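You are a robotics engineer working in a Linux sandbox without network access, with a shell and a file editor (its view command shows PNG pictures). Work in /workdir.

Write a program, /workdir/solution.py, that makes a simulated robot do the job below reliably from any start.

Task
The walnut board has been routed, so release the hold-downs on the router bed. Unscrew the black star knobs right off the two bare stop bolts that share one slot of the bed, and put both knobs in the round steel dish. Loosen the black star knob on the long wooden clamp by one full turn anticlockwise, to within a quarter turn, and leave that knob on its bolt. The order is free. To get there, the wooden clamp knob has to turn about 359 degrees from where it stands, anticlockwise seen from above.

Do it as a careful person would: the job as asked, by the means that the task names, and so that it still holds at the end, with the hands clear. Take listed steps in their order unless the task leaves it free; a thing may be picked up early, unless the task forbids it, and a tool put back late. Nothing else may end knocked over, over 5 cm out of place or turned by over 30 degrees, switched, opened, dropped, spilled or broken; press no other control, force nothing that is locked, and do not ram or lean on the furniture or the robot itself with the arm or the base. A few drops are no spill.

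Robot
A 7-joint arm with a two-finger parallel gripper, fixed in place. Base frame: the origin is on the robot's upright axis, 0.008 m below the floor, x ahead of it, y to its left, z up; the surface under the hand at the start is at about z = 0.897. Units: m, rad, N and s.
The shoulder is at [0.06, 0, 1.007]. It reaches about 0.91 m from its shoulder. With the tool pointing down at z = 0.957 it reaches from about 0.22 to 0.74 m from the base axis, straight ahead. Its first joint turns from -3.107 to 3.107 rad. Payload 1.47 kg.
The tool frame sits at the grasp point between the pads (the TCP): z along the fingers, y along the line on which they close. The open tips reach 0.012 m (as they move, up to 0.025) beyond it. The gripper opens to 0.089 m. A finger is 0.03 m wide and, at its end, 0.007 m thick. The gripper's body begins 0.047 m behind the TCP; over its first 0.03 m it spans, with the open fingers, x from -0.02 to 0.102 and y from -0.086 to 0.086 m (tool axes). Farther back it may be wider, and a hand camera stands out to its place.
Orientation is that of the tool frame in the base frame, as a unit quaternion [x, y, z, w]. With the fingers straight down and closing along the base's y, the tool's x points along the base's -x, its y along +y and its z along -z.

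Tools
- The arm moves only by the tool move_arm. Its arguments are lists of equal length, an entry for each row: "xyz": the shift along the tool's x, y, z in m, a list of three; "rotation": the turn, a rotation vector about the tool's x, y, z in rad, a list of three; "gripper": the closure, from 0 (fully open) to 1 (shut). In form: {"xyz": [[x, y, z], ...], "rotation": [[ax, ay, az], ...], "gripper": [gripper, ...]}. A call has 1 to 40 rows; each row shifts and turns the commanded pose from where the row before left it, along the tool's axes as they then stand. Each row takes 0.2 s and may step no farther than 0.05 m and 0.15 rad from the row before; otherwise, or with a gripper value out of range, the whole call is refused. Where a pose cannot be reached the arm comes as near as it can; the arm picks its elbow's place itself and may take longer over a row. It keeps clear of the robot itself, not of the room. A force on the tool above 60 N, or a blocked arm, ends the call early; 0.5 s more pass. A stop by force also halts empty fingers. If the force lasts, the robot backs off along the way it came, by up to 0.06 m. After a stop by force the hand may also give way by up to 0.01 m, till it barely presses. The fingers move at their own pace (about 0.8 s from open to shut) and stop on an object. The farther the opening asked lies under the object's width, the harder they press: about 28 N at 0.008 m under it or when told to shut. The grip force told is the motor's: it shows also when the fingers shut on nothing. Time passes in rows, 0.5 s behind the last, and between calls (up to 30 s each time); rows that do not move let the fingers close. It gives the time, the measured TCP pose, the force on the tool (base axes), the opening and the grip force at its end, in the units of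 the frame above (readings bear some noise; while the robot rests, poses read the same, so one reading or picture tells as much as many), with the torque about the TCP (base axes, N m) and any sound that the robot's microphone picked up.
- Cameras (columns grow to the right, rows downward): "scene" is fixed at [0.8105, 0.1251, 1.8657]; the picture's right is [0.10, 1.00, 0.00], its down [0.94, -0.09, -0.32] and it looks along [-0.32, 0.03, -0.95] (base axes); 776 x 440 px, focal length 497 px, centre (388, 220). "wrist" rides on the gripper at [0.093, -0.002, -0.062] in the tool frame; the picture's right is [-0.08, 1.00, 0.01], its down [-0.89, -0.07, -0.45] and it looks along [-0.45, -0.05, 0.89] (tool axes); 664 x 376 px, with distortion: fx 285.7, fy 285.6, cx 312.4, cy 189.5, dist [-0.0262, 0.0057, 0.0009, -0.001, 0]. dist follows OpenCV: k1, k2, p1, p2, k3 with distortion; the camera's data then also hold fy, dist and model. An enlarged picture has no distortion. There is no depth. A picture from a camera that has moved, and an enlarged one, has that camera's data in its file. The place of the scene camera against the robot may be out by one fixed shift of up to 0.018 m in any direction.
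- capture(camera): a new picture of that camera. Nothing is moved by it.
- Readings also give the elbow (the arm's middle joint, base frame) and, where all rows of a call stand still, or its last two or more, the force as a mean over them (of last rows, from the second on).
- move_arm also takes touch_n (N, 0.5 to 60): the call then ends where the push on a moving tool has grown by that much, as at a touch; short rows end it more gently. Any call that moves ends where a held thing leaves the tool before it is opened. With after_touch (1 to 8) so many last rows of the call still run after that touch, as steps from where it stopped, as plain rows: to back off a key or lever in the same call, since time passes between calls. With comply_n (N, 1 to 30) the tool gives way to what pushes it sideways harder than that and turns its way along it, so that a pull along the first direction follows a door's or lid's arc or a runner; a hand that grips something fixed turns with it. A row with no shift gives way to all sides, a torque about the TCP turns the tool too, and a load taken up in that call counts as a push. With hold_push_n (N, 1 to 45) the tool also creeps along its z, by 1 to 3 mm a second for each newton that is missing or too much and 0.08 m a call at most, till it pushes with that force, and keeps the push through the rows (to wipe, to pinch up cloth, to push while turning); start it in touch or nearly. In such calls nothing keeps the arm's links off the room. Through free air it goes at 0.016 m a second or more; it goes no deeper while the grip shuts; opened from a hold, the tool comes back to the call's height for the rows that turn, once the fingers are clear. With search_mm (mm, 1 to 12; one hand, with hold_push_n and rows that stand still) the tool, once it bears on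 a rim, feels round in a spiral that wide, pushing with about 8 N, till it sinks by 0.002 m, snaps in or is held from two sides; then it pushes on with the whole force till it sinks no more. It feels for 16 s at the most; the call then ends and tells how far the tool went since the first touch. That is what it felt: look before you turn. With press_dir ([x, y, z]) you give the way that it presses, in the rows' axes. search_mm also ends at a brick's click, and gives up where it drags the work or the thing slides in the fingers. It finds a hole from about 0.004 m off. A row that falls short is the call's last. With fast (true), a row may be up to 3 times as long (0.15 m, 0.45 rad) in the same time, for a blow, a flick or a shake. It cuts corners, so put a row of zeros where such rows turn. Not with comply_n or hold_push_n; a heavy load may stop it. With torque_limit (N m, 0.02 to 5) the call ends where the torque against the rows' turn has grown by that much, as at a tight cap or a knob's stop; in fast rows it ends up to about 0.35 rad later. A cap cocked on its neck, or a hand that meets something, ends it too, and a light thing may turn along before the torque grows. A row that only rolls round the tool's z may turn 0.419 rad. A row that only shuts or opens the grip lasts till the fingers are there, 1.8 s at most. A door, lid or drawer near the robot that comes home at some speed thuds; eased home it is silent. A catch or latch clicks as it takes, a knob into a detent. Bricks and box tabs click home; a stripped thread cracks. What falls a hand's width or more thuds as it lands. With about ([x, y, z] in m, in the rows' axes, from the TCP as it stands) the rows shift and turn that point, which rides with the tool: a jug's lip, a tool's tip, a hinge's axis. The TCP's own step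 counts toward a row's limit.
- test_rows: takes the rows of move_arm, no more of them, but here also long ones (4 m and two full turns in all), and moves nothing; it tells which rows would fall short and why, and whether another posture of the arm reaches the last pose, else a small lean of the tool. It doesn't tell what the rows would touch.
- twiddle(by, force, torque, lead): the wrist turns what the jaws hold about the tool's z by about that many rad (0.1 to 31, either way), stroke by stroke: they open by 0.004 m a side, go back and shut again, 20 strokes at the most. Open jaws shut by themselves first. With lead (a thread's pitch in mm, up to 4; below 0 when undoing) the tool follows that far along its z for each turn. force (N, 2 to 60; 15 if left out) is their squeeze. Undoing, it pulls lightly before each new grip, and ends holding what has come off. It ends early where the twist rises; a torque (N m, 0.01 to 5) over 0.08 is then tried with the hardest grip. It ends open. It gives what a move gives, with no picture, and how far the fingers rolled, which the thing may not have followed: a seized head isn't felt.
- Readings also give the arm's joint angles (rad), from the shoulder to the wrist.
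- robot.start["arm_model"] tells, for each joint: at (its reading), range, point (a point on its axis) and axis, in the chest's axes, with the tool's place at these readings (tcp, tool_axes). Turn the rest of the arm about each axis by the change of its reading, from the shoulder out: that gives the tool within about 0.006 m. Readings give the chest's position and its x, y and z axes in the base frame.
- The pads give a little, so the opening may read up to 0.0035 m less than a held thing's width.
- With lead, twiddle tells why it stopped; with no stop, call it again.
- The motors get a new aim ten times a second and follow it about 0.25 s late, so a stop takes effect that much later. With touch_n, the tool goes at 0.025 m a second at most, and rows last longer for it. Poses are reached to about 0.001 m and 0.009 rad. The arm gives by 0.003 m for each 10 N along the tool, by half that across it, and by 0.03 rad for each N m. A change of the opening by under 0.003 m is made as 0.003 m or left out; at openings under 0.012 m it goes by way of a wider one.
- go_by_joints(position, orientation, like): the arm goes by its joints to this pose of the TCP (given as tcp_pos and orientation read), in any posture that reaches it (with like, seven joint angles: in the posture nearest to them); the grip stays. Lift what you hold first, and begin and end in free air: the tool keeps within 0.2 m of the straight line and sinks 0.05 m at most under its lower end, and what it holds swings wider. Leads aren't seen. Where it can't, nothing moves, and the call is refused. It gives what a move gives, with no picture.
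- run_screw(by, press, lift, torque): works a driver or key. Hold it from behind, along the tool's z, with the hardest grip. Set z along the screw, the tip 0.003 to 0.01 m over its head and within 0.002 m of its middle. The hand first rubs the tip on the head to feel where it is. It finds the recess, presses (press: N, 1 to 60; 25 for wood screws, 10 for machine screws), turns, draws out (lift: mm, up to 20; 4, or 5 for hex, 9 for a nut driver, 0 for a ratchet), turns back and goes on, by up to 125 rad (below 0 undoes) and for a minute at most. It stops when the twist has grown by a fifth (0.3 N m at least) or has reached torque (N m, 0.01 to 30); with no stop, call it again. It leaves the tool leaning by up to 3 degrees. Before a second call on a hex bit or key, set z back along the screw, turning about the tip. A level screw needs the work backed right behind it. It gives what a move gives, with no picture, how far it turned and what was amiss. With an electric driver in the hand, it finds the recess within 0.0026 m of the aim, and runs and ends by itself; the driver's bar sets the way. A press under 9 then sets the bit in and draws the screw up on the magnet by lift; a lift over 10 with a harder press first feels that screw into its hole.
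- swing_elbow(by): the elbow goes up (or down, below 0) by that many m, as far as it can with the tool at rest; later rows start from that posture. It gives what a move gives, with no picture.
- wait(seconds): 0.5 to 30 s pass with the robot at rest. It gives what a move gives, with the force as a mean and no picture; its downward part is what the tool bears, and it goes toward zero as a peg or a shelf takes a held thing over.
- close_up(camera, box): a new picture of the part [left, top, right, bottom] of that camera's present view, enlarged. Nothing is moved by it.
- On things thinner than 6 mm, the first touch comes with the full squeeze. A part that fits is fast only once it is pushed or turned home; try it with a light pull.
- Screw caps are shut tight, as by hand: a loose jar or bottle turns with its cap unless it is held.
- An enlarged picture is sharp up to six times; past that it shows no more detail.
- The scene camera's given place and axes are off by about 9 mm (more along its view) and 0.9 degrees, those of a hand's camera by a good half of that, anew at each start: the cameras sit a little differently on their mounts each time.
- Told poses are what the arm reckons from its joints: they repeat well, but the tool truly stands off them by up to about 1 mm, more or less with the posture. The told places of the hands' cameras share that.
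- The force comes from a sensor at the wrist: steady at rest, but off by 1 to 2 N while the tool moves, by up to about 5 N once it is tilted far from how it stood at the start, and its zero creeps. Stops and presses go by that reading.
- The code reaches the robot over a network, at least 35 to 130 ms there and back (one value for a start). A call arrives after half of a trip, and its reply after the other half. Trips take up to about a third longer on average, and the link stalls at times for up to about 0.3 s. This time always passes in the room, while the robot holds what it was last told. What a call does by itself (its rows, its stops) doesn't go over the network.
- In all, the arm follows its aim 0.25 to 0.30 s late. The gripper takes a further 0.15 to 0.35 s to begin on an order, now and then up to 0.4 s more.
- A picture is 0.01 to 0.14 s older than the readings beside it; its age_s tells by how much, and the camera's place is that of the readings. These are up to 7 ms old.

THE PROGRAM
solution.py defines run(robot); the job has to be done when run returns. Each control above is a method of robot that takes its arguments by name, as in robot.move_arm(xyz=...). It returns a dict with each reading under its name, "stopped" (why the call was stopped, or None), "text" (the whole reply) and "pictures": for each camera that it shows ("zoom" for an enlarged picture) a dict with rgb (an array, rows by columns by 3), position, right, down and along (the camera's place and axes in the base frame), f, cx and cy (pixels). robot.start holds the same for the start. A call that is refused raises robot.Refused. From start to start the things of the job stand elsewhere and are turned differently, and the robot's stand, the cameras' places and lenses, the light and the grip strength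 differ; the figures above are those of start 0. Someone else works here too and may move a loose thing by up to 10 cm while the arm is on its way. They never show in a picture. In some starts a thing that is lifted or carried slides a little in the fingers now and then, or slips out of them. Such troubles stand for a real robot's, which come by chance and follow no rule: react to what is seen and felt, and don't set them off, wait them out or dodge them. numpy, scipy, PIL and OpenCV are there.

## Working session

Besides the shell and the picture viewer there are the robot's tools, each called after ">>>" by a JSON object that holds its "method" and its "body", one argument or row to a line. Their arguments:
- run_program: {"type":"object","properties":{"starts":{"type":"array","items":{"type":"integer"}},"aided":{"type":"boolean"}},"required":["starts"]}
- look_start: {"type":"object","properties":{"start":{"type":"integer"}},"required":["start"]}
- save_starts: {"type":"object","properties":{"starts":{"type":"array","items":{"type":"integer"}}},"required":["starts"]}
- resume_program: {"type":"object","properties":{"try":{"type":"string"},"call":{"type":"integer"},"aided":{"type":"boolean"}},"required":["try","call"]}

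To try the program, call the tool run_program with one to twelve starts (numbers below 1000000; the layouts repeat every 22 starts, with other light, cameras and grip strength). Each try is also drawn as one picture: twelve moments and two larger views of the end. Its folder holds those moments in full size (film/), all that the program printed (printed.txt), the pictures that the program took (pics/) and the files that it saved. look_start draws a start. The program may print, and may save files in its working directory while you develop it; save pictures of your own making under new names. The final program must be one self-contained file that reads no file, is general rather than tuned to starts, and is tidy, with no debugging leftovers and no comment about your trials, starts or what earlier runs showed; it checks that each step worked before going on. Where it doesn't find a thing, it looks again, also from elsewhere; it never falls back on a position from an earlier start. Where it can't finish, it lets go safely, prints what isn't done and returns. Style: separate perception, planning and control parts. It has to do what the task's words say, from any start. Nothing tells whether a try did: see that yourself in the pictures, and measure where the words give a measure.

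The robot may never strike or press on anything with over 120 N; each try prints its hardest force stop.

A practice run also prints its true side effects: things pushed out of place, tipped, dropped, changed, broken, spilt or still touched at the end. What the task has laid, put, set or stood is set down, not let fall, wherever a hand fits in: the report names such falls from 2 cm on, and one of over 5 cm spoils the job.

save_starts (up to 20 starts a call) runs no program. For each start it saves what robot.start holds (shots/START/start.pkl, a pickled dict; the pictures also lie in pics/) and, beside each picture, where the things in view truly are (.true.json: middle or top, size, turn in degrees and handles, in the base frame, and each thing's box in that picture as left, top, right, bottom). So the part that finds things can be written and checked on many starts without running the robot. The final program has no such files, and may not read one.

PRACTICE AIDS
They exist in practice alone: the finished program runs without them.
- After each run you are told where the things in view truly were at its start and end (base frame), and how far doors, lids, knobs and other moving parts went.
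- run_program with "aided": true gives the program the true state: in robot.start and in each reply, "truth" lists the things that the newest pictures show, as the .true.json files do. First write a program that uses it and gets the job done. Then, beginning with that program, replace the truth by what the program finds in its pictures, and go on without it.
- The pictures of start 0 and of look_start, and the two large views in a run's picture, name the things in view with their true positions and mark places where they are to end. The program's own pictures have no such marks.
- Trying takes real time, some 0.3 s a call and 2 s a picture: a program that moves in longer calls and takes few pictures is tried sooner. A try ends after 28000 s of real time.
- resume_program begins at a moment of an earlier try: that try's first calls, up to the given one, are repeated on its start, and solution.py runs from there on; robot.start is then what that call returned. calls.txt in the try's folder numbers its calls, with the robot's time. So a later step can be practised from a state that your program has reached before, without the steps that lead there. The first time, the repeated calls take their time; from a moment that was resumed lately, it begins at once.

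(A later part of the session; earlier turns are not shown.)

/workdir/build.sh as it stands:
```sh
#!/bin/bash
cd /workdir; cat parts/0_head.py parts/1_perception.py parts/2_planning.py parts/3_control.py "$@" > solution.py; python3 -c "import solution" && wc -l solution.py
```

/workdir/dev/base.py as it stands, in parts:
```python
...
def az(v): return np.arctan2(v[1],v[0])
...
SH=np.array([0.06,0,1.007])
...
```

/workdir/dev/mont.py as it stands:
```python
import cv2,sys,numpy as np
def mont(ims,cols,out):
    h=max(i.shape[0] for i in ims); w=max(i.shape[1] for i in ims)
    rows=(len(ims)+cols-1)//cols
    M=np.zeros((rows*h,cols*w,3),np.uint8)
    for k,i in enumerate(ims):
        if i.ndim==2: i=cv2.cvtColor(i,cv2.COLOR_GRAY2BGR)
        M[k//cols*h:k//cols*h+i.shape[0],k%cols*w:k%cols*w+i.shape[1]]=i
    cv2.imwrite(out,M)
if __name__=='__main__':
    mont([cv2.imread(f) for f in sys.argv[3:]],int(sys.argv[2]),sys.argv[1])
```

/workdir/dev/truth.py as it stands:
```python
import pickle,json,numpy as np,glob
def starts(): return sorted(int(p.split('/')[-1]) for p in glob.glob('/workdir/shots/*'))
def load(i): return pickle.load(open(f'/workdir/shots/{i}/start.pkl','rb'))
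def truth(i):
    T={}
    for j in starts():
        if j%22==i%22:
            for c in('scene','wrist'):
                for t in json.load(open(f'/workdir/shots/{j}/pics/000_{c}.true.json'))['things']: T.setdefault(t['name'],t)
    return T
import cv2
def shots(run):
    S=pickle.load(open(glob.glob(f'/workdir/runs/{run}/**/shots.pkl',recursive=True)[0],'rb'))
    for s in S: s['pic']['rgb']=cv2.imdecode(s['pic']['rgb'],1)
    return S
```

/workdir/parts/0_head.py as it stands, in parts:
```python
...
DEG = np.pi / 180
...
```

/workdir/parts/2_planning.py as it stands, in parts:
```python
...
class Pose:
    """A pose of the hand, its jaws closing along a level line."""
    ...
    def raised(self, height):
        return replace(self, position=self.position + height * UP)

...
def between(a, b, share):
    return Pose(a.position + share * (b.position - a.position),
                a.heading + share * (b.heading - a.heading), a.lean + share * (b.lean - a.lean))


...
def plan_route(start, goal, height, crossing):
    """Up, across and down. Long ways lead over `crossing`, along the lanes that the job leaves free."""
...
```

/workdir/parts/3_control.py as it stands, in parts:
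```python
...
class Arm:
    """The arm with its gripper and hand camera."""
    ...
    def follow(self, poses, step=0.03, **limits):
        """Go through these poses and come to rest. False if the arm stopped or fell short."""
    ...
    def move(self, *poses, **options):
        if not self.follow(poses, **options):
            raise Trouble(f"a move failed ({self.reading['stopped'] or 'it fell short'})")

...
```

View /workdir/runs/007_start48/film.png

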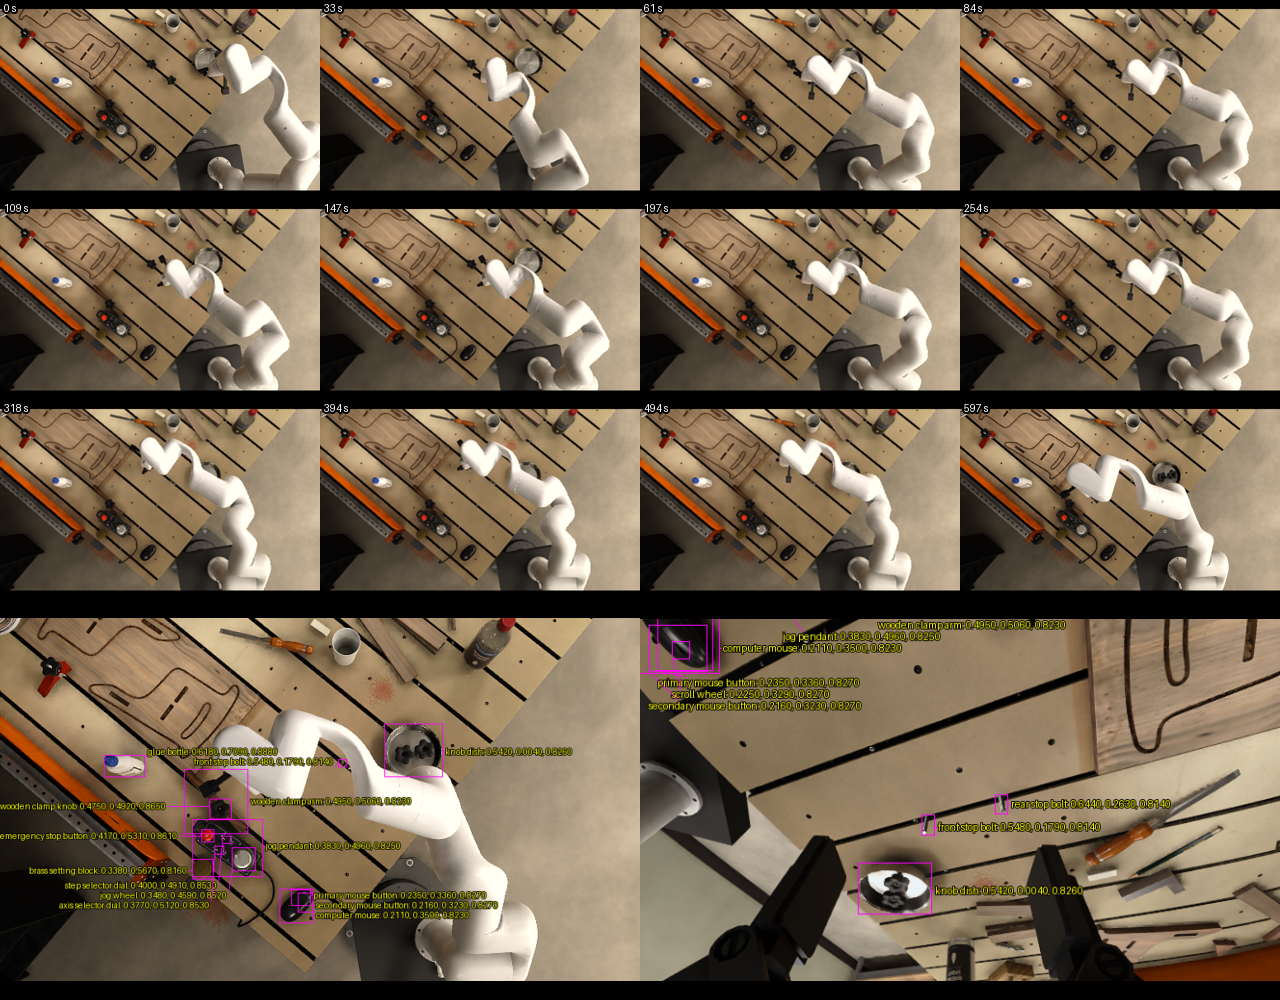

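```bash
cd /workdir && R=runs/007_start48; ls $R/film; ls $R/pics | head -100 | tr '\n' ' '; grep ' follow' $R/log.txt | cut -c1-200 | sed -n '1,32p'; echo; grep ' follow' $R/log.txt | cut -c1-200 | tail -6; head -c 600 $R/calls.txt; cat $R/pics/000_scene.json
```

```text
00_0s.png
01_33s.png
02_61s.png
03_84s.png
04_109s.png
05_147s.png
06_197s.png
07_254s.png
08_318s.png
09_394s.png
10_494s.png
11_597s.png
000_scene.json 000_scene.png 000_wrist.json 000_wrist.png 004_wrist.json 004_wrist.png 007_wrist.json 007_wrist.png 009_wrist.json 009_wrist.png 013_zoom.json 013_zoom.png 016_zoom.json 016_zoom.png 018_zoom.json 018_zoom.png 021_zoom.json 021_zoom.png 023_zoom.json 023_zoom.png 026_wrist.json 026_wrist.png 028_wrist.json 028_wrist.png 032_zoom.json 032_zoom.png 035_zoom.json 035_zoom.png 037_zoom.json 037_zoom.png 040_zoom.json 040_zoom.png 042_zoom.json 042_zoom.png 054_zoom.json 054_zoom.png 066_zoom.json 066_zoom.png 077_zoom.json 077_zoom.png 088_zoom.json 088_zoom.png 099_zoom.json 099_zoom.png 110_zoom.json 110_zoom.png 121_zoom.json 121_zoom.png 131_zoom.json 131_zoom.png 141_zoom.json 141_zoom.png 152_zoom.json 152_zoom.png 161_wrist.json 161_wrist.png 163_wrist.json 163_wrist.png 165_wrist.json 165_wrist.png 168_wrist.json 168_wrist.png 173_wrist.json 173_wrist.png 175_wrist.json 175_wrist.png 179_zoom.json 179_zoom.png 181_zoom.json 181_zoom.png 183_zoom.json 183_zoom.png 185_zoom.json 185_zoom.png 187_zoom.json 187_zoom.png 197_zoom.json 197_zoom.png 207_zoom.json 207_zoom.png 217_zoom.json 217_zoom.png 227_zoom.json 227_zoom.png 237_zoom.json 237_zoom.png 247_zoom.json 247_zoom.png 257_zoom.json 257_zoom.png 266_zoom.json 266_zoom.png 276_zoom.json 276_zoom.png 286_zoom.json 286_zoom.png 295_wrist.json 295_wrist.png 300_wrist.json 300_wrist.png 12 follow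 True p[0.5314, 0.0013, 1.1187] e[0.5, 0.2, 0.2] h0 l0 F[0.1, -0.2, 0.1] T-0.01 w0.0888/0.0890 ff0.0 j[1.311, -0.012, -1.299, 1.609, -0.012, 1.541, 0.01]   
14 follow True p[0.4784, 0.0966, 1.1186] e[-0.5, -0.6, 0.1] h13 l48 F[-0.2, -0.3, -0.1] T0.03 w0.0888/0.0890 ff0.1 j[0.955, -0.88, -0.592, 2.543, -0.946, 0.667, 0.679]   
18 follow True p[0.4359, 0.2088, 1.1185] e[0.1, -0.1, 0.0] h29 l48 F[-0.2, -0.4, -0.1] T0.05 w0.0888/0.0890 ff0.1 j[1.152, -0.84, -0.539, 2.552, -0.864, 0.614, 0.627]   
22 follow True p[0.3745, 0.2936, 1.1187] e[0.4, -0.0, 0.2] h43 l48 F[-0.1, -0.5, 0.0] T0.06 w0.0888/0.0890 ff0.0 j[1.328, -0.813, -0.496, 2.56, -0.791, 0.574, 0.571]   
27 follow True p[0.5432, 0.1831, 0.9429] e[0.4, 0.1, -0.0] h26 l0 F[0.1, -0.4, 0.3] T-0.01 w0.0888/0.0890 ff0.0 j[1.401, 0.394, -1.176, 1.881, 0.405, 1.134, -0.375]   
28 follow True p[0.543, 0.1832, 0.9429] e[0.2, 0.2, -0.0] h26 l0 F[0.3, -0.6, 0.3] T0.0 w0.0888/0.0890 ff0.1 j[1.401, 0.394, -1.178, 1.881, 0.403, 1.133, -0.374]   
34 follow True p[0.5411, 0.1816, 0.9422] e[-0.4, 0.4, -0.7] h166 l0 F[0.1, 0.0, 0.3] T0.0 w0.0888/0.0890 ff0.0 j[1.061, 0.227, -0.756, 1.904, 0.175, 1.077, -2.662]   
35 follow True p[0.5447, 0.178, 0.8868] e[-0.7, -0.4, 0.1] h166 l0 F[-0.2, -0.4, 0.3] T-0.01 w0.0888/0.0890 ff0.1 j[1.051, 0.321, -0.754, 1.974, 0.269, 0.946, -2.733]   
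38 follow True p[0.5446, 0.1767, 0.8852] e[-0.4, 0.0, -0.4] h96 l0 F[0.1, -0.2, 0.3] T0.01 w0.0888/0.0890 ff0.0 j[1.229, 0.4, -0.965, 1.969, 0.396, 0.974, -1.602]   
42 follow True p[0.5405, 0.175, 0.8842] e[0.0, -0.3, 0.1] h26 l22 F[0.0, -0.5, -0.1] T0.04 w0.0888/0.0890 ff0.1 j[1.655, 0.237, -1.292, 2.346, 0.646, 0.415, -0.59]   
46 follow True p[0.6098, -0.0205, 1.0122] e[0.3, 0.5, -0.2] h77 l0 F[0.4, 0.0, -0.1] T0.01 w0.0888/0.0890 ff0.0 j[2.206, -0.475, -1.998, 1.58, -0.442, 1.374, -1.087]   
49 follow True p[0.6103, -0.0206, 0.9428] e[0.0, 0.4, 0.4] h122 l0 F[-0.1, -0.1, 0.1] T-0.02 w0.0888/0.0890 ff0.1 j[2.135, -0.634, -1.904, 1.707, -0.628, 1.269, -1.754]   
55 follow True p[0.5478, 0.1778, 0.9437] e[0.1, -0.1, 0.4] h25 l0 F[0.2, 0.1, -0.2] T0.0 w0.0888/0.0890 ff0.1 j[2.562, -0.335, -2.103, 1.871, -0.321, 1.121, 0.134]   
56 follow True p[0.5478, 0.1779, 0.9437] e[0.1, -0.0, 0.4] h25 l0 F[0.2, -0.1, -0.2] T-0.01 w0.0888/0.0890 ff0.0 j[2.562, -0.335, -2.103, 1.871, -0.319, 1.119, 0.143]   
61 follow True p[0.5468, 0.178, 0.9433] e[-0.6, -0.3, 0.0] h165 l0 F[-0.1, 0.2, -0.5] T-0.02 w0.0888/0.0890 ff0.0 j[2.325, -0.698, -1.681, 1.845, -0.728, 1.292, -2.03]   
63 follow True p[0.5475, 0.1786, 0.8783] e[0.0, 0.3, 0.0] h165 l0 F[-0.3, -0.3, -0.3] T0.0 w0.0888/0.0890 ff0.1 j[2.374, -0.764, -1.791, 1.925, -0.826, 1.168, -1.976]   
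66 follow True p[0.5479, 0.1779, 0.8782] e[0.4, -0.3, 0.1] h95 l0 F[-0.1, -0.2, 0.1] T0.0 w0.0888/0.0890 ff0.1 j[2.473, -0.562, -1.979, 1.946, -0.606, 1.038, -0.894]   
70 follow True p[0.5435, 0.1764, 0.8773] e[-0.3, -0.0, 0.2] h25 l22 F[0.0, -0.3, 0.2] T0.02 w0.0888/0.0890 ff0.0 j[2.356, -0.192, -2.037, 2.365, -0.353, 0.328, 0.155]   
72 follow True p[0.5467, 0.1794, 0.8783] e[0.2, 0.2, 0.3] h43 l0 F[0.0, -0.4, 0.2] T0.0 w0.064/0.0641 ff0.1 j[2.576, -0.452, -2.124, 1.965, -0.464, 0.972, -0.077]   
74 follow True p[0.5458, 0.1792, 0.8477] e[-0.7, 0.0, -0.3] h43 l0 F[0.1, -0.4, 0.1] T0.0 w0.064/0.0641 ff0.0 j[2.606, -0.508, -2.164, 1.995, -0.532, 0.911, -0.031] {'step': 0.005, 'touch_n': 8}  
75 follow True p[0.5462, 0.1793, 0.8482] e[-0.3, 0.1, 0.2] h43 l0 F[0.2, 0.4, 0.1] T0.03 w0.0472/0.0341 ff20.7 j[2.613, -0.513, -2.168, 1.984, -0.532, 0.927, -0.031]   
79 follow True p[0.5473, 0.1772, 0.8485] e[0.2, 0.3, 0.0] h165 l0 F[-0.2, -0.6, -0.5] T-0.02 w0.0472/0.0341 ff20.7 j[2.395, -0.813, -1.836, 1.948, -0.89, 1.127, -1.946] {'torque_limit': 1.5}  
80 follow True p[0.5468, 0.1767, 0.8485] e[-0.3, -0.2, -4.0] h165 l0 F[-0.1, -0.2, -10.8] T0.0 w0.0472/0.0341 ff20.5 j[2.391, -0.812, -1.834, 1.951, -0.89, 1.127, -1.946] {'step': 0.002}  
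82 follow True p[0.5474, 0.1773, 0.8485] e[0.3, 0.4, 0.0] h165 l0 F[-0.9, -0.2, -0.1] T-0.01 w0.0472/0.0341 ff21.1 j[2.4, -0.799, -1.847, 1.95, -0.876, 1.117, -1.955]   
83 follow True p[0.5474, 0.1773, 0.8485] e[0.3, 0.4, 0.0] h165 l0 F[0.0, -0.2, -0.1] T-0.01 w0.064/0.0638 ff0.0 j[2.4, -0.799, -1.847, 1.95, -0.876, 1.117, -1.955]   
84 follow True p[0.5474, 0.1774, 0.8784] e[0.3, 0.5, -0.1] h165 l0 F[0.3, 0.1, -0.2] T-0.01 w0.064/0.0638 ff0.0 j[2.37, -0.77, -1.785, 1.925, -0.829, 1.173, -1.977]   
89 follow True p[0.5469, 0.1792, 0.8786] e[-0.0, -0.3, 0.1] h21 l0 F[0.1, 0.0, -0.2] T0.0 w0.064/0.0641 ff0.1 j[2.625, -0.429, -2.178, 1.96, -0.428, 0.974, 0.284]   
92 follow True p[0.547, 0.1802, 0.8481] e[0.1, 0.7, -0.4] h21 l0 F[-0.3, -0.2, 0.1] T0.0 w0.064/0.0641 ff0.1 j[2.674, -0.476, -2.239, 1.984, -0.475, 0.908, 0.314] {'step': 0.005, 'touch_n': 8}  
93 follow True p[0.547, 0.1801, 0.8484] e[0.1, 0.6, -0.1] h21 l0 F[0.0, -0.7, 0.3] T-0.01 w0.0472/0.0341 ff20.9 j[2.672, -0.476, -2.239, 1.984, -0.475, 0.909, 0.314]   
97 follow True p[0.5471, 0.1771, 0.8489] e[0.0, 0.2, -0.1] h165 l0 F[0.1, -0.2, 0.2] T0.01 w0.0472/0.0341 ff20.8 j[2.393, -0.812, -1.834, 1.95, -0.888, 1.124, -1.948] {'torque_limit': 1.5}  
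99 follow True p[0.5464, 0.1765, 0.8489] e[-0.7, -0.4, -4.1] h165 l0 F[-0.1, -0.1, -10.3] T0.02 w0.0472/0.0341 ff21.0 j[2.389, -0.81, -1.833, 1.953, -0.888, 1.124, -1.948] {'step': 0.002}  
101 follow True p[0.5467, 0.1768, 0.8489] e[-0.4, -0.1, -0.1] h165 l0 F[0.8, 0.9, -0.1] T0.0 w0.0472/0.0341 ff20.8 j[2.389, -0.812, -1.833, 1.951, -0.89, 1.124, -1.948]   

591 follow True p[0.5793, 0.2335, 1.1466] e[-0.2, 0.4, -0.3] h130 l0 F[0.3, 0.1, -0.5] T0.02 w0.0888/0.0890 ff0.0 j[2.964, -0.756, -1.745, 0.867, -0.815, 1.962, -1.492]   
592 follow True p[0.5796, 0.2334, 1.1463] e[0.1, 0.3, -0.6] h130 l0 F[0.2, 0.1, -0.2] T0.01 w0.0888/0.0890 ff0.0 j[2.965, -0.756, -1.745, 0.866, -0.815, 1.962, -1.494]   
594 follow False p[0.5259, 0.3681, 1.0581] e[0.0, 0.0, 0.0] h110 l0 F[-0.1, 0.0, 0.0] T0.02 w0.0888/0.0890 ff0.1 j[3.063, -0.892, -1.644, 1.148, -0.915, 1.777, -0.798]   
596 follow True p[0.5258, 0.3676, 1.0586] e[-0.1, -0.5, 0.5] h110 l0 F[0.0, 0.0, 0.2] T0.0 w0.0888/0.0890 ff0.2 j[3.061, -0.89, -1.644, 1.15, -0.915, 1.775, -0.799]   
596 follow False p[0.5259, 0.3675, 1.0608] e[0.0, 0.0, 0.0] h110 l0 F[0.4, 0.2, 0.0] T0.02 w0.0888/0.0890 ff0.0 j[3.065, -0.887, -1.644, 1.143, -0.913, 1.78, -0.801]   
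597 follow True p[0.5256, 0.3667, 1.0606] e[-0.3, -0.8, -0.2] h110 l0 F[0.0, 0.1, 0.4] T0.02 w0.0888/0.0890 ff0.0 j[3.06, -0.908, -1.613, 1.145, -0.941, 1.794, -0.791]   
1 11.7 s move_arm
2 14.1 s move_arm
3 14.2 s capture
4 18.1 s move_arm
5 18.2 s capture
6 21.9 s move_arm
7 22.1 s capture
8 27.4 s move_arm
9 28.5 s move_arm
10 28.6 s close_up
11 33.5 s move_arm
12 33.6 s close_up
13 35.3 s move_arm
14 35.4 s close_up
15 38.5 s move_arm
16 38.6 s close_up
17 41.9 s move_arm
18 42.1 s close_up
19 45.8 s move_arm
20 45.9 s capture
21 48.7 s move_arm
22 48.8 s capture
23 54.8 s move_arm
24 55.9 s move_arm
25 56.0 s close_up
26 60.9 s move_arm
27 61.0 s close_up
28 62.9 s move_arm
29 63.0 s close_up
30 66.1 s move_arm
31 66.2 s close_up
32 69.5 s move_arm
33 69.{"position": [0.3942, 0.2633, 2.0917], "right": [-0.1616, -0.9869, 0.0], "down": [-0.9843, 0.1612, -0.0716], "along": [0.0707, -0.0116, -0.9974], "f": 604.4, "cx": 388.0, "cy": 220.0, "age_s": 0.106}
```

```bash
cd /workdir && R=runs/007_start48; python3 dev/mont.py dev/m1.png 2 $R/film/00*.png $R/film/02*.png $R/film/07*.png $R/pics/161_wrist.png $R/pics/175_wrist.png $R/pics/302_wrist.png; ls $R/pics | tail -24 | grep png | tr '\n' ' '
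```

```text
286_zoom.png 295_wrist.png 300_wrist.png 302_wrist.png 304_wrist.png 306_wrist.png 309_wrist.png 311_wrist.png 313_wrist.png 315_wrist.png 317_wrist.png 320_wrist.png 
```

View /workdir/dev/m1.png

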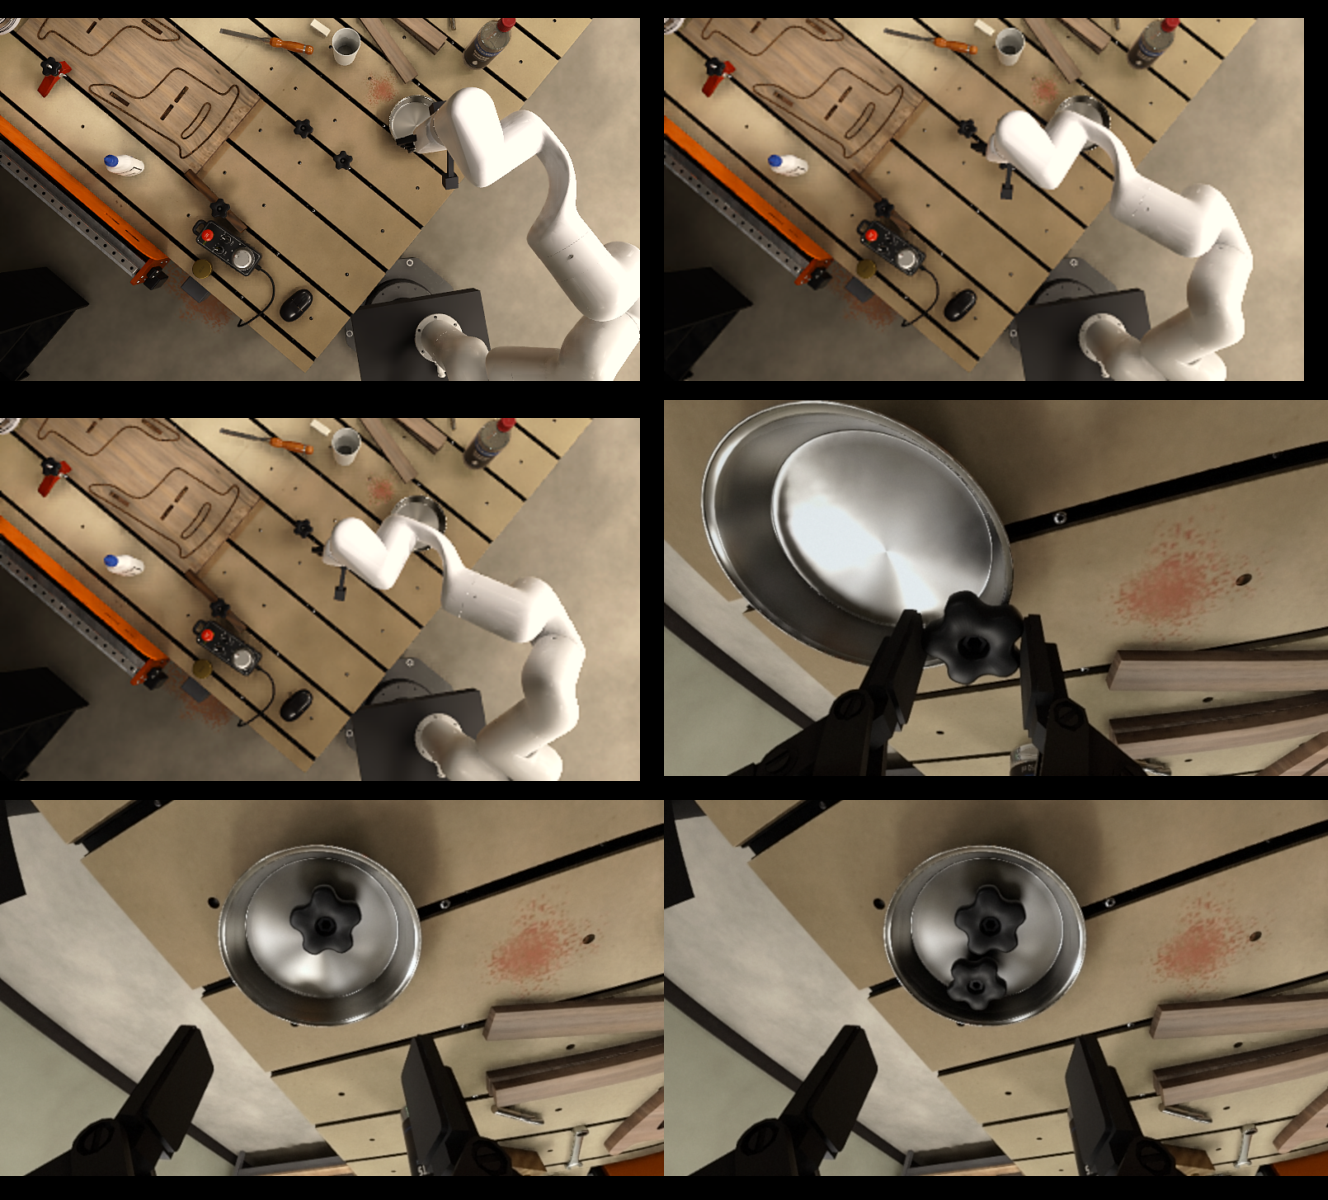

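>>> {"method": "save_starts", "body": {
  "starts": [40,41,42,43,44,45,46,47,48,49,50,51,52,53,54,55,56,57,58,59]
}}

```text
shots/40: start.pkl, pics/000_scene.true.json, pics/000_wrist.true.json
shots/41: start.pkl, pics/000_scene.true.json, pics/000_wrist.true.json
shots/42: start.pkl, pics/000_scene.true.json, pics/000_wrist.true.json
shots/43: start.pkl, pics/000_scene.true.json, pics/000_wrist.true.json
shots/44: start.pkl, pics/000_scene.true.json, pics/000_wrist.true.json
shots/45: start.pkl, pics/000_scene.true.json, pics/000_wrist.true.json
shots/46: start.pkl, pics/000_scene.true.json, pics/000_wrist.true.json
shots/47: start.pkl, pics/000_scene.true.json, pics/000_wrist.true.json
shots/48: start.pkl, pics/000_scene.true.json, pics/000_wrist.true.json
shots/49: start.pkl, pics/000_scene.true.json, pics/000_wrist.true.json
shots/50: start.pkl, pics/000_scene.true.json, pics/000_wrist.true.json
shots/51: start.pkl, pics/000_scene.true.json, pics/000_wrist.true.json
shots/52: start.pkl, pics/000_scene.true.json, pics/000_wrist.true.json
shots/53: start.pkl, pics/000_scene.true.json, pics/000_wrist.true.json
shots/54: start.pkl, pics/000_scene.true.json, pics/000_wrist.true.json
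shots/55: start.pkl, pics/000_scene.true.json, pics/000_wrist.true.json
shots/56: start.pkl, pics/000_scene.true.json, pics/000_wrist.true.json
shots/57: start.pkl, pics/000_scene.true.json, pics/000_wrist.true.json
shots/58: start.pkl, pics/000_scene.true.json, pics/000_wrist.true.json
shots/59: start.pkl, pics/000_scene.true.json, pics/000_wrist.true.json
```

```bash
cd /workdir && R=runs/007_start48; awk '$1>=262 && $1<=291' $R/log.txt | cut -c1-220; awk '$2>=262 && $2<=280' $R/calls.txt; cd dev; python3 -c "
from truth import *
from base import *
for i in starts():
    s=load(i);p=s['pictures']['scene'];print(i,s['joint angles'],'el',s['elbow'][2],'r %.2f@%d'%(np.hypot(*(s['tcp_pos']-SH)[:2]),np.degrees(az(s['tcp_pos']-SH))),'h%.2f'%(s['tcp_pos'][2]-truth(i)['knob dish']['foot_top_z'][0]),np.round(p['position'],1),s['orientation'] if abs(s['orientation'][1])<.999 else '')
"
```

```text
263 follow True p[0.5473, 0.1798, 0.8537] e[0.3, 0.3, 0.5] h18 l0 F[0.0, 0.4, 1.2] T-0.02 w0.0472/0.0341 ff21.0 j[2.648, -0.475, -2.211, 1.983, -0.476, 0.918, 0.374]   
267 follow True p[0.5462, 0.1773, 0.8539] e[-0.8, 0.4, 0.2] h162 l0 F[-2.4, 1.4, 1.1] T-0.02 w0.0472/0.0341 ff20.3 j[2.379, -0.831, -1.806, 1.943, -0.899, 1.152, -1.887] {'torque_limit': 1.5}  
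267 stroke [0.5474 0.1782 0.8427 R24.4 ph1620] 
269 follow True p[0.5467, 0.177, 0.8569] e[-0.3, 0.1, -0.8] h162 l0 F[-2.0, 0.6, -1.3] T0.0 w0.0472/0.0341 ff20.9 j[2.377, -0.826, -1.801, 1.941, -0.894, 1.157, -1.887] {'step': 0.002}  
269 comes_off True 
271 follow True p[0.5475, 0.1769, 0.8835] e[0.5, -0.0, -0.2] h162 l0 F[-0.1, 0.0, -0.1] T0.0 w0.0472/0.0341 ff21.1 j[2.358, -0.784, -1.761, 1.918, -0.84, 1.194, -1.913] {'step': 0.005, 'touch_n': 10}  
271 unscrew hold 
271 take hold 
274 follow True p[0.5982, 0.0049, 0.8811] e[0.2, -0.0, -0.5] h113 l0 F[-0.1, -0.3, 0.0] T-0.02 w0.0475/0.0341 ff20.7 j[2.14, -0.71, -1.909, 1.845, -0.738, 1.145, -1.475]   
274 spot_dishes 0.51[0.5411 0.0004 0.8425 R72.1 ph0] 
274 dish_is_in_place False 
277 follow True p[0.6106, -0.0221, 1.0127] e[0.3, -0.5, 0.2] h77 l0 F[-0.2, 0.0, -0.1] T-0.01 w0.0475/0.0341 ff21.0 j[2.162, -0.536, -1.911, 1.567, -0.51, 1.401, -1.049]   
277 spot_dishes 0.72[0.5411 0.0032 0.8425 R71.9 ph0] 
279 follow True p[0.541, 0.0033, 0.9422] e[-0.1, 0.1, -0.3] h107 l0 F[-0.2, 0.1, -0.2] T-0.01 w0.0475/0.0341 ff21.2 j[1.789, -0.497, -1.611, 2.016, -0.543, 1.161, -1.456]   
279 spot_dishes 0.60[0.5411 0.0024 0.8425 R71.9 ph0] 
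279 spot_loose_knobs  
279 inspect_dish None [0.5411 0.0030 0.8429 R71.7 ph0] stowed 
284 follow True p[0.537, 0.0317, 0.8815] e[0.2, -0.2, -0.5] h95 l0 F[-0.2, -0.1, -0.5] T-0.01 w0.0475/0.0341 ff21.8 j[1.965, -0.494, -1.791, 2.112, -0.583, 0.998, -1.175]   
284 spot_dishes 0.62[0.5411 0.0018 0.8429 R72.1 ph0] 
284 dish_is_in_place True 
287 follow False p[0.5369, 0.0317, 0.8538] e[0.0, 0.0, 0.0] h95 l0 F[0.1, -0.3, 0.5] T-0.01 w0.0475/0.0341 ff21.0 j[2.026, -0.534, -1.871, 2.135, -0.646, 0.944, -1.136] {'step': 0.003, 'touch_n': 3} stopped in row 12: th
288 follow True p[0.5369, 0.0317, 0.8538] e[0.0, 0.0, 0.0] h95 l0 F[0.0, 0.1, 0.3] T-0.01 w0.0551/0.0555 ff0.0 j[2.026, -0.534, -1.871, 2.135, -0.646, 0.944, -1.136]   
290 follow True p[0.5371, 0.0318, 0.8821] e[0.3, -0.1, 0.1] h95 l0 F[-0.3, -0.2, 0.2] T-0.03 w0.0551/0.0555 ff0.0 j[1.963, -0.501, -1.785, 2.108, -0.592, 1.004, -1.169]   
290 set_down None 
126 262.8 s move_arm
127 267.4 s move_arm
128 268.8 s move_arm
129 270.9 s move_arm
130 273.6 s move_arm
131 273.7 s capture
132 276.7 s move_arm
133 276.8 s capture
134 279.3 s move_arm
135 279.4 s capture
0 [1.126, 0.031, 0.017, 1.487, 0.0, 1.623, -1.998] el 1.2979 r 0.48@65 h0.25 [0.8 0.1 1.9] 
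1 [1.443, -0.698, -0.696, 1.957, -0.433, 1.74, -2.346] el 1.2571 r 0.33@18 h0.31 [0.4 0.3 1.8] 
2 [0.473, -0.033, 0.019, 1.578, 0.0, 1.595, -2.649] el 1.3022 r 0.46@28 h0.31 [0.7 0.2 1.8] 
3 [0.716, -0.206, -0.04, 1.653, -0.005, 1.696, -2.464] el 1.3051 r 0.40@38 h0.26 [0.5 0.3 1.9] 
4 [1.098, -0.565, -0.436, 2.089, -0.229, 1.573, -2.419] el 1.2802 r 0.33@27 h0.30 [0.7 0.3 1.7] 
5 [0.538, 0.024, 0.082, 1.59, -0.002, 1.527, -2.524] el 1.2989 r 0.48@35 h0.29 [0.6 0.5 1.7] 
6 [1.311, -0.874, -0.684, 2.14, -0.511, 1.726, -2.4] el 1.226 r 0.31@8 h0.27 [0.7 0.2 2.1] 
7 [1.501, -0.281, 0.009, 1.658, 0.003, 1.765, -1.634] el 1.3031 r 0.37@86 h0.31 [0.6 0.3 1.9] 
8 [1.189, -0.311, -0.543, 1.885, -0.161, 1.527, -2.468] el 1.3001 r 0.40@30 h0.30 [0.5 0.3 1.7] 
9 [0.747, -0.168, -0.162, 1.983, -0.028, 1.325, -2.548] el 1.3049 r 0.43@32 h0.23 [0.6 0.4 2.1] 
10 [-1.267, 0.045, 0.0, 1.454, 0.0, 1.642, 1.874] el 1.2971 r 0.48@-72 h0.23 [ 0.2 -0.7  1.8] 
11 [1.18, -0.672, -0.393, 1.848, -0.255, 1.918, -2.361] el 1.266 r 0.27@23 h0.29 [0.7 0.4 1.8] 
12 [0.883, -0.428, -0.154, 1.984, -0.065, 1.58, -2.4] el 1.2951 r 0.35@38 h0.30 [0.5 0.1 1.8] 
13 [1.187, -0.342, 0.009, 2.187, 0.002, 1.299, -1.948] el 1.3008 r 0.38@68 h0.22 [0.8 0.3 2.1] 
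14 [1.127, -0.187, 0.01, 1.915, 0.002, 1.412, -2.007] el 1.3049 r 0.42@65 h0.27 [0.6 0.2 1.7] 
15 [1.229, 0.033, 0.003, 1.819, 0.0, 1.29, -1.909] el 1.298 r 0.49@70 h0.21 [0.5 0.3 1.8] 
16 [0.867, 0.033, 0.047, 1.693, 0.0, 1.415, -2.227] el 1.298 r 0.49@52 h0.28 [0.7 0.3 1.7] 
17 [1.152, -0.838, -0.757, 2.005, -0.548, 1.778, -2.677] el 1.2319 r 0.33@-8 h0.29 [0.5 0.3 1.8] 
18 [-0.7, -0.276, 0.3, 2.164, 0.086, 1.244, 2.702] el 1.303 r 0.40@-20 h0.23 [0.5 0.2 1.8] 
19 [0.976, 0.087, 0.005, 1.513, -0.002, 1.541, -2.162] el 1.294 r 0.50@56 h0.30 [0.7 0.1 2. ] 
20 [0.787, -0.19, -0.176, 2.037, -0.035, 1.292, -2.519] el 1.304 r 0.42@33 h0.23 [0.7 0.2 1.7] 
21 [-1.597, -0.888, 0.89, 2.061, 0.654, 1.705, 2.309] el 1.2171 r 0.36@-10 h0.28 [0.6 0.3 1.7] 
22 [0.757, -0.337, -0.024, 1.749, -0.007, 1.73, -2.407] el 1.301 r 0.35@41 h0.29 [ 0.7 -0.   1.9] 
23 [0.658, -0.164, -0.005, 1.812, 0.0, 1.492, -2.489] el 1.3048 r 0.43@37 h0.28 [0.6 0.3 2.1] 
24 [0.976, 0.089, 0.003, 1.501, 0.0, 1.552, -2.162] el 1.2939 r 0.50@56 h0.29 [0.7 0.1 1.8] 
25 [-1.74, -0.824, 0.75, 1.583, 0.63, 2.128, 2.334] el 1.2342 r 0.33@-5 h0.30 [0.8 0.1 2.2] 
26 [1.243, 0.168, 0.173, 1.393, -0.03, 1.583, -1.73] el 1.2872 r 0.52@79 h0.32 [0.5 0.3 1.8] 
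27 [1.021, -0.421, 0.009, 2.168, 0.003, 1.396, -2.114] el 1.296 r 0.35@59 h0.24 [0.5 0.4 2.1] 
28 [-1.52, -0.995, 0.817, 2.166, 0.67, 1.742, 2.281] el 1.197 r 0.33@-8 h0.24 [0.7 0.3 1.7] 
29 [-1.552, -0.864, 0.768, 2.039, 0.567, 1.768, 2.276] el 1.226 r 0.33@-13 h0.22 [0.6 0.4 2.2] 
30 [0.974, -0.321, -0.635, 2.108, -0.195, 1.3, -2.726] el 1.2979 r 0.40@14 h0.22 [0.5 0.3 1.7] 
31 [0.801, -0.25, -0.14, 1.951, -0.035, 1.438, -2.471] el 1.304 r 0.41@36 h0.27 [0.6 0.2 1.7] 
32 [-1.442, -0.791, 0.534, 1.712, 0.433, 2.101, 2.325] el 1.2449 r 0.26@-9 h0.31 [ 0.3 -0.5  1.9] 
33 [0.768, -0.298, 0.01, 1.632, 0.002, 1.806, -2.363] el 1.3023 r 0.36@44 h0.29 [0.7 0.3 1.8] 
34 [1.527, -0.62, -1.005, 1.957, -0.513, 1.552, -2.515] el 1.2619 r 0.41@9 h0.25 [0.7 0.  1.8] 
35 [0.724, 0.033, 0.031, 1.688, -0.002, 1.419, -2.386] el 1.298 r 0.49@43 h0.26 [0.7 0.3 1.7] 
36 [1.278, -0.831, -0.946, 2.035, -0.644, 1.653, -2.684] el 1.227 r 0.38@-8 h0.26 [0.5 0.3 1.7] 
37 [1.028, -0.424, 0.002, 2.079, 0.002, 1.487, -2.114] el 1.2958 r 0.35@59 h0.28 [0.6 0.3 2.1] 
38 [1.239, -0.637, -0.623, 2.03, -0.356, 1.646, -2.456] el 1.2679 r 0.33@17 h0.32 [0.5 0.4 1.7] 
39 [0.749, 0.035, 0.028, 1.754, 0.0, 1.353, -2.363] el 1.2982 r 0.49@44 h0.22 [0.7 0.4 1.7] 
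40 [0.922, -0.237, -0.312, 1.986, -0.073, 1.382, -2.512] el 1.304 r 0.41@32 h0.28 [0.5 0.3 1.7] 
41 [1.255, 0.08, 0.014, 1.649, -0.002, 1.41, -1.873] el 1.2949 r 0.50@72 h0.26 [0.5 0.2 2.1] 
42 [1.23, -0.592, -0.545, 2.005, -0.297, 1.656, -2.402] el 1.275 r 0.33@23 h0.32 [0.7 0.2 1.7] 
43 [1.312, 0.136, 0.012, 1.447, -0.002, 1.559, -1.817] el 1.2898 r 0.51@75 h0.32 [0.6 0.4 1.8] 
44 [-1.347, -0.84, 0.752, 1.899, 0.56, 1.878, 2.539] el 1.231 r 0.33@2 h0.25 [0.7 0.1 1.9] 
45 [1.426, -0.693, -0.894, 1.93, -0.525, 1.674, -2.539] el 1.253 r 0.38@5 h0.28 [0.7 0.2 1.7] 
46 [1.218, -0.581, -0.559, 2.021, -0.295, 1.627, -2.421] el 1.2761 r 0.34@22 h0.30 [0.8 0.2 1.7] 
47 [1.211, -0.182, 0.016, 1.573, 0.003, 1.751, -1.913] el 1.305 r 0.40@70 h0.27 [0.8 0.2 1.9] 
48 [1.693, -0.562, -1.37, 1.836, -0.553, 1.452, -2.709] el 1.261 r 0.47@0 h0.23 [0.4 0.3 2.1] 
49 [0.857, -0.164, 0.037, 1.742, 0.005, 1.562, -2.248] el 1.305 r 0.42@51 h0.31 [0.6 0.3 2.1] 
50 [0.969, -0.007, 0.01, 1.703, 0.0, 1.443, -2.164] el 1.2998 r 0.48@56 h0.26 [0.6 0.3 1.7] 
51 [1.473, -0.194, 0.007, 1.567, 0.002, 1.766, -1.66] el 1.3049 r 0.39@84 h0.31 [0.6 0.2 1.9] 
52 [0.946, -0.199, 0.009, 2.051, 0.002, 1.29, -2.187] el 1.305 r 0.42@54 h0.23 [0.6 0.3 2.1] 
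53 [1.168, -0.284, 0.005, 2.002, 0.002, 1.424, -1.972] el 1.303 r 0.39@67 h0.26 [0.6 0.3 1.7] 
54 [-0.517, 0.002, -0.059, 1.51, 0.0, 1.632, 2.566] el 1.3001 r 0.47@-32 h0.23 [ 0.2 -0.6  2.2] 
55 [1.422, -0.78, -0.742, 1.843, -0.522, 1.885, -2.471] el 1.2431 r 0.33@4 h0.25 [0.6 0.3 1.8] 
56 [0.827, -0.218, -0.176, 1.869, -0.038, 1.487, -2.484] el 1.3039 r 0.41@35 h0.28 [0.6 0.1 2.1] 
57 [1.178, -0.024, 0.005, 1.799, 0.0, 1.367, -1.96] el 1.3011 r 0.47@67 h0.25 [0.6 0.2 1.7] 
58 [1.529, -0.77, -0.935, 1.841, -0.611, 1.777, -2.527] el 1.239 r 0.39@1 h0.32 [0.5 0.3 1.7] 
59 [0.963, -0.073, 0.002, 1.766, 0.003, 1.449, -2.175] el 1.3029 r 0.46@55 h0.28 [0.5 0.3 1.8] 
```

```bash
cd /workdir && cat > dev/x1.py <<'E'

def run(robot):
    arm=Arm(robot);arm.opening=0.0341
    def show():
        T={t['name']:t for c in('scene','wrist') for t in robot.capture(camera=c)['truth']}
        print(arm.reading['time_s'],arm.reading['tcp_pos'],arm.reading['wrist_force'],arm.reading['width'],[(T[n]['centre'],T[n].get('tilt')) for n in('knob dish','front stop knob') if n in T])
    show()
    a=arm.pose;b=Pose(np.array([0.598,0.005,0.8816]),113*DEG)
    for s in np.linspace(0,1,10)[1:]:
        arm.move(between(a,b,s));show()
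E
./build.sh dev/x1.py
```

```text
963 solution.py
```

>>> {"method": "resume_program", "body": {
  "try": "007_start48",
  "call": 129,
  "aided": true
}}

```text
start 48: the program crashed; ended at 273 s after 6 calls; force stops 0; side effects: front stop/cap tipped; the hand isn't clear of front stop/cap; picture: runs/009_start48/film.png
truly, at the start (base frame, m): front stop bolt middle [0.547, 0.179, 0.814], slid to -0.4188 (shut -0.426, open 0.891); knob dish middle [0.61, -0.02, 0.826], turned -166.0 degrees; rear stop bolt middle [0.644, 0.263, 0.814], slid to -0.577 (shut -0.713, open 0.604); wooden clamp knob middle [0.475, 0.492, 0.865], turned to -129.2 degrees (shut -180.0, open 1800.0); front stop knob middle [0.547, 0.18, 0.832], turned -49.0 degrees; lid middle [0.763, -0.205, 1.026], turned -128.0 degrees; mineral spirits middle [0.763, -0.205, 0.92], turned -128.0 degrees; rear stop knob middle [0.645, 0.263, 0.832], turned -49.0 degrees; brush cup middle [0.822, 0.128, 0.854], turned -132.0 degrees; seat slat middle [0.836, 0.018, 0.812], turned 25.0 degrees; seat slat middle [0.891, -0.043, 0.823], turned 42.0 degrees; seat slat middle [0.887, -0.043, 0.812], turned 39.0 degrees; spiral bit middle [0.884, -0.163, 0.813], turned -93.0 degrees
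truly, at the end (base frame, m): front stop bolt middle [0.548, 0.179, 0.814], slid to -0.4187 (shut -0.426, open 0.891); knob dish middle [0.61, -0.02, 0.826], turned -166.0 degrees; rear stop bolt middle [0.644, 0.263, 0.814], slid to -0.577 (shut -0.713, open 0.604); wooden clamp knob middle [0.475, 0.492, 0.865], turned to -129.2 degrees (shut -180.0, open 1800.0); front stop knob middle [0.548, 0.148, 0.828], turned -48.0 degrees; rear stop knob middle [0.645, 0.263, 0.832], turned -49.0 degrees; brush cup middle [0.822, 0.128, 0.854], turned -132.0 degrees; seat slat middle [0.836, 0.018, 0.812], turned 25.0 degrees; eraser middle [0.902, 0.179, 0.812], turned -45.0 degrees; wooden clamp arm middle [0.495, 0.506, 0.823], turned to 0.0 degrees (shut 0.0, open 80.0); jog wheel middle [0.348, 0.459, 0.852], turned to 0.0 degrees (shut 0.0, open 360.0); primary mouse button middle [0.235, 0.336, 0.827], slid to -0.0 (shut 0.0, open 0.001); step selector dial middle [0.4, 0.491, 0.853], turned to 0.0 degrees (shut -35.0, open 35.0); wood chisel middle [0.889, 0.321, 0.818], turned -113.0 degrees; secondary mouse button middle [0.216, 0.323, 0.827], slid to -0.0 (shut 0.0, open 0.001); jog pendant middle [0.383, 0.496, 0.825], turned -44.0 degrees
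truly, parts that move: front stop bolt slides from -426 (shut) to 891 (open) mm: -418.8 at the start, -420.3 to -418.6 on the way, -418.7 at the end; rear stop bolt slides from -713 (shut) to 604 (open) mm: -577 at the start, -577 to -577 on the way, -577 at the end; wooden clamp knob turns from -180 (shut) to 1800 (open) degrees: -129.2 at the start, -129.2 to -129.2 on the way, -129.2 at the end; primary mouse button slides from 0 (shut) to 1 (open) mm: -0 at the start, -0 to -0 on the way, -0 at the end; jog wheel turns from 0 (shut) to 360 (open) degrees: 0 at the start, 0 to 0 on the way, 0 at the end; secondary mouse button slides from 0 (shut) to 1 (open) mm: -0 at the start, -0 to -0 on the way, -0 at the end; step selector dial turns from -35 (shut) to 35 (open) degrees: 0 at the start, 0 to 0 on the way, 0 at the end; axis selector dial turns from -45 (shut) to 45 (open) degrees: -15 at the start, -15 to -15 on the way, -15 at the end
270.9 [0.5474, 0.177, 0.8834] [-0.1, 0.0, -0.1] 0.0472 [([0.61, -0.02, 0.826], 0), ([0.548, 0.177, 0.867], 0)]
272.1 [0.5526, 0.1577, 0.8837] [-0.1, -0.1, 0.5] 0.0469 [([0.61, -0.02, 0.826], 0), ([0.541, 0.154, 0.833], 92)]
Traceback (most recent call last):
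  File "solution.py", line 963, in run
    arm.move(between(a,b,s));show()
    ~~~~~~~~^^^^^^^^^^^^^^^^
  File "solution.py", line 659, in move
    raise Trouble(f"a move failed ({self.reading['stopped'] or 'it fell short'})")
<run_path>.Trouble: a move failed (stopped in row 1: the held thing left the tool; the commanded pose is now the measured one)
```

```bash
cd /workdir && cat > dev/x1.py <<'E'

def run(robot):
    arm=Arm(robot);arm.opening=0.0341
    def show():
        T={t['name']:t for c in('scene','wrist') for t in robot.capture(camera=c)['truth']}
        print(arm.reading['time_s'],arm.reading['tcp_pos'],arm.reading['wrist_force'],arm.reading['width'],[(T[n]['centre'],T[n].get('tilt')) for n in('knob dish','front stop knob') if n in T],arm.reading['stopped'])
    a=arm.pose;b=Pose(np.array([0.598,0.005,0.8816]),113*DEG)
    for s in (0.3,0.45,0.6,0.75,0.9,1):
        arm.follow([between(a,b,s)]);show()
E
./build.sh dev/x1.py
```

```text
962 solution.py
```

>>> {"method": "resume_program", "body": {
  "try": "007_start48",
  "call": 129,
  "aided": true
}}

```text
start 48: the program ran to its end; ended at 279 s after 18 calls; force stops 0; side effects: front stop/cap is still touched; picture: runs/010_start48/film.png
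truly, at the start (base frame, m): front stop bolt middle [0.547, 0.179, 0.814], slid to -0.4188 (shut -0.426, open 0.891); knob dish middle [0.61, -0.02, 0.826], turned -166.0 degrees; rear stop bolt middle [0.644, 0.263, 0.814], slid to -0.577 (shut -0.713, open 0.604); wooden clamp knob middle [0.475, 0.492, 0.865], turned to -129.2 degrees (shut -180.0, open 1800.0); front stop knob middle [0.547, 0.18, 0.832], turned -49.0 degrees; lid middle [0.763, -0.205, 1.026], turned -128.0 degrees; mineral spirits middle [0.763, -0.205, 0.92], turned -128.0 degrees; rear stop knob middle [0.645, 0.263, 0.832], turned -49.0 degrees; brush cup middle [0.822, 0.128, 0.854], turned -132.0 degrees; seat slat middle [0.836, 0.018, 0.812], turned 25.0 degrees; seat slat middle [0.891, -0.043, 0.823], turned 42.0 degrees; seat slat middle [0.887, -0.043, 0.812], turned 39.0 degrees; spiral bit middle [0.884, -0.163, 0.813], turned -93.0 degrees
truly, at the end (base frame, m): front stop bolt middle [0.548, 0.179, 0.814], slid to -0.4187 (shut -0.426, open 0.891); knob dish middle [0.61, -0.02, 0.826], turned -166.0 degrees; wooden clamp knob middle [0.475, 0.492, 0.865], turned to -129.2 degrees (shut -180.0, open 1800.0); front stop knob middle [0.598, 0.004, 0.868], turned 21.0 degrees; seat slat middle [0.836, 0.018, 0.812], turned 25.0 degrees; brush cup middle [0.822, 0.128, 0.854], turned -132.0 degrees; rear stop knob middle [0.645, 0.263, 0.832], turned -49.0 degrees; mineral spirits middle [0.763, -0.205, 0.92], turned -128.0 degrees; seat slat middle [0.887, -0.043, 0.812], turned 39.0 degrees; seat slat middle [0.891, -0.043, 0.823], turned 42.0 degrees; lid middle [0.763, -0.205, 1.026], turned -128.0 degrees; spiral bit middle [0.884, -0.163, 0.813], turned -93.0 degrees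; eraser middle [0.902, 0.179, 0.812], turned -45.0 degrees; wood chisel middle [0.889, 0.321, 0.818], turned -113.0 degrees
truly, parts that move: front stop bolt slides from -426 (shut) to 891 (open) mm: -418.8 at the start, -418.8 to -418.7 on the way, -418.7 at the end; rear stop bolt slides from -713 (shut) to 604 (open) mm: -577 at the start, -577 to -577 on the way, -577 at the end; wooden clamp knob turns from -180 (shut) to 1800 (open) degrees: -129.2 at the start, -129.2 to -129.2 on the way, -129.2 at the end; wooden clamp arm turns from 0 (shut) to 80 (open) degrees: 0 at the start, 0 to 0 on the way, 0 at the end; jog wheel turns from 0 (shut) to 360 (open) degrees: 0 at the start, 0 to 0 on the way, 0 at the end; step selector dial turns from -35 (shut) to 35 (open) degrees: 0 at the start, 0 to 0 on the way, 0 at the end; primary mouse button slides from 0 (shut) to 1 (open) mm: -0 at the start, -0 to -0 on the way, -0 at the end; secondary mouse button slides from 0 (shut) to 1 (open) mm: -0 at the start, -0 to -0 on the way, -0 at the end
272.2 [0.5626, 0.1245, 0.8829] [-0.1, 0.0, -0.1] 0.0472 [([0.61, -0.02, 0.826], 0), ([0.564, 0.124, 0.866], 0)] None
273.5 [0.5696, 0.0996, 0.8826] [-0.1, 0.1, -0.3] 0.0472 [([0.61, -0.02, 0.826], 0), ([0.57, 0.099, 0.866], 0)] None
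274.8 [0.5774, 0.0731, 0.883] [0.0, 0.1, -0.1] 0.0472 [([0.61, -0.02, 0.826], 0), ([0.578, 0.073, 0.866], 0)] None
276.1 [0.585, 0.048, 0.8821] [-0.3, -0.1, -0.4] 0.0472 [([0.61, -0.02, 0.826], 0), ([0.586, 0.047, 0.868], 0)] None
277.4 [0.5925, 0.0222, 0.882] [-0.4, 0.0, -0.1] 0.0472 [([0.61, -0.02, 0.826], 0), ([0.593, 0.021, 0.868], 0)] None
278.7 [0.5977, 0.0049, 0.8822] [0.2, 0.0, -0.1] 0.0472 [([0.61, -0.02, 0.826], 0), ([0.598, 0.004, 0.868], 0)] None
```

```bash
cd /workdir && cat > dev/x1.py <<'E'

def run(robot):
    arm=Arm(robot);arm.opening=0.0341
    def show():
        T={t['name']:t for c in('scene','wrist') for t in robot.capture(camera=c)['truth']}
        print(arm.reading['time_s'],arm.reading['tcp_pos'],arm.reading['wrist_force'],arm.reading['width'],[(T[n]['centre'],T[n].get('tilt')) for n in('knob dish','front stop knob') if n in T],arm.reading['stopped'])
    a=arm.pose;b=Pose(np.array([0.598,0.005,0.8816]),113*DEG)
    arm.follow(plan_route(a,b.raised(0.025),0.9066,a.position));show();print(arm.reading['text'])
    for i in range(3):
        arm.reading=robot.wait(seconds=5);show()
E
./build.sh dev/x1.py
```

```text
963 solution.py
```

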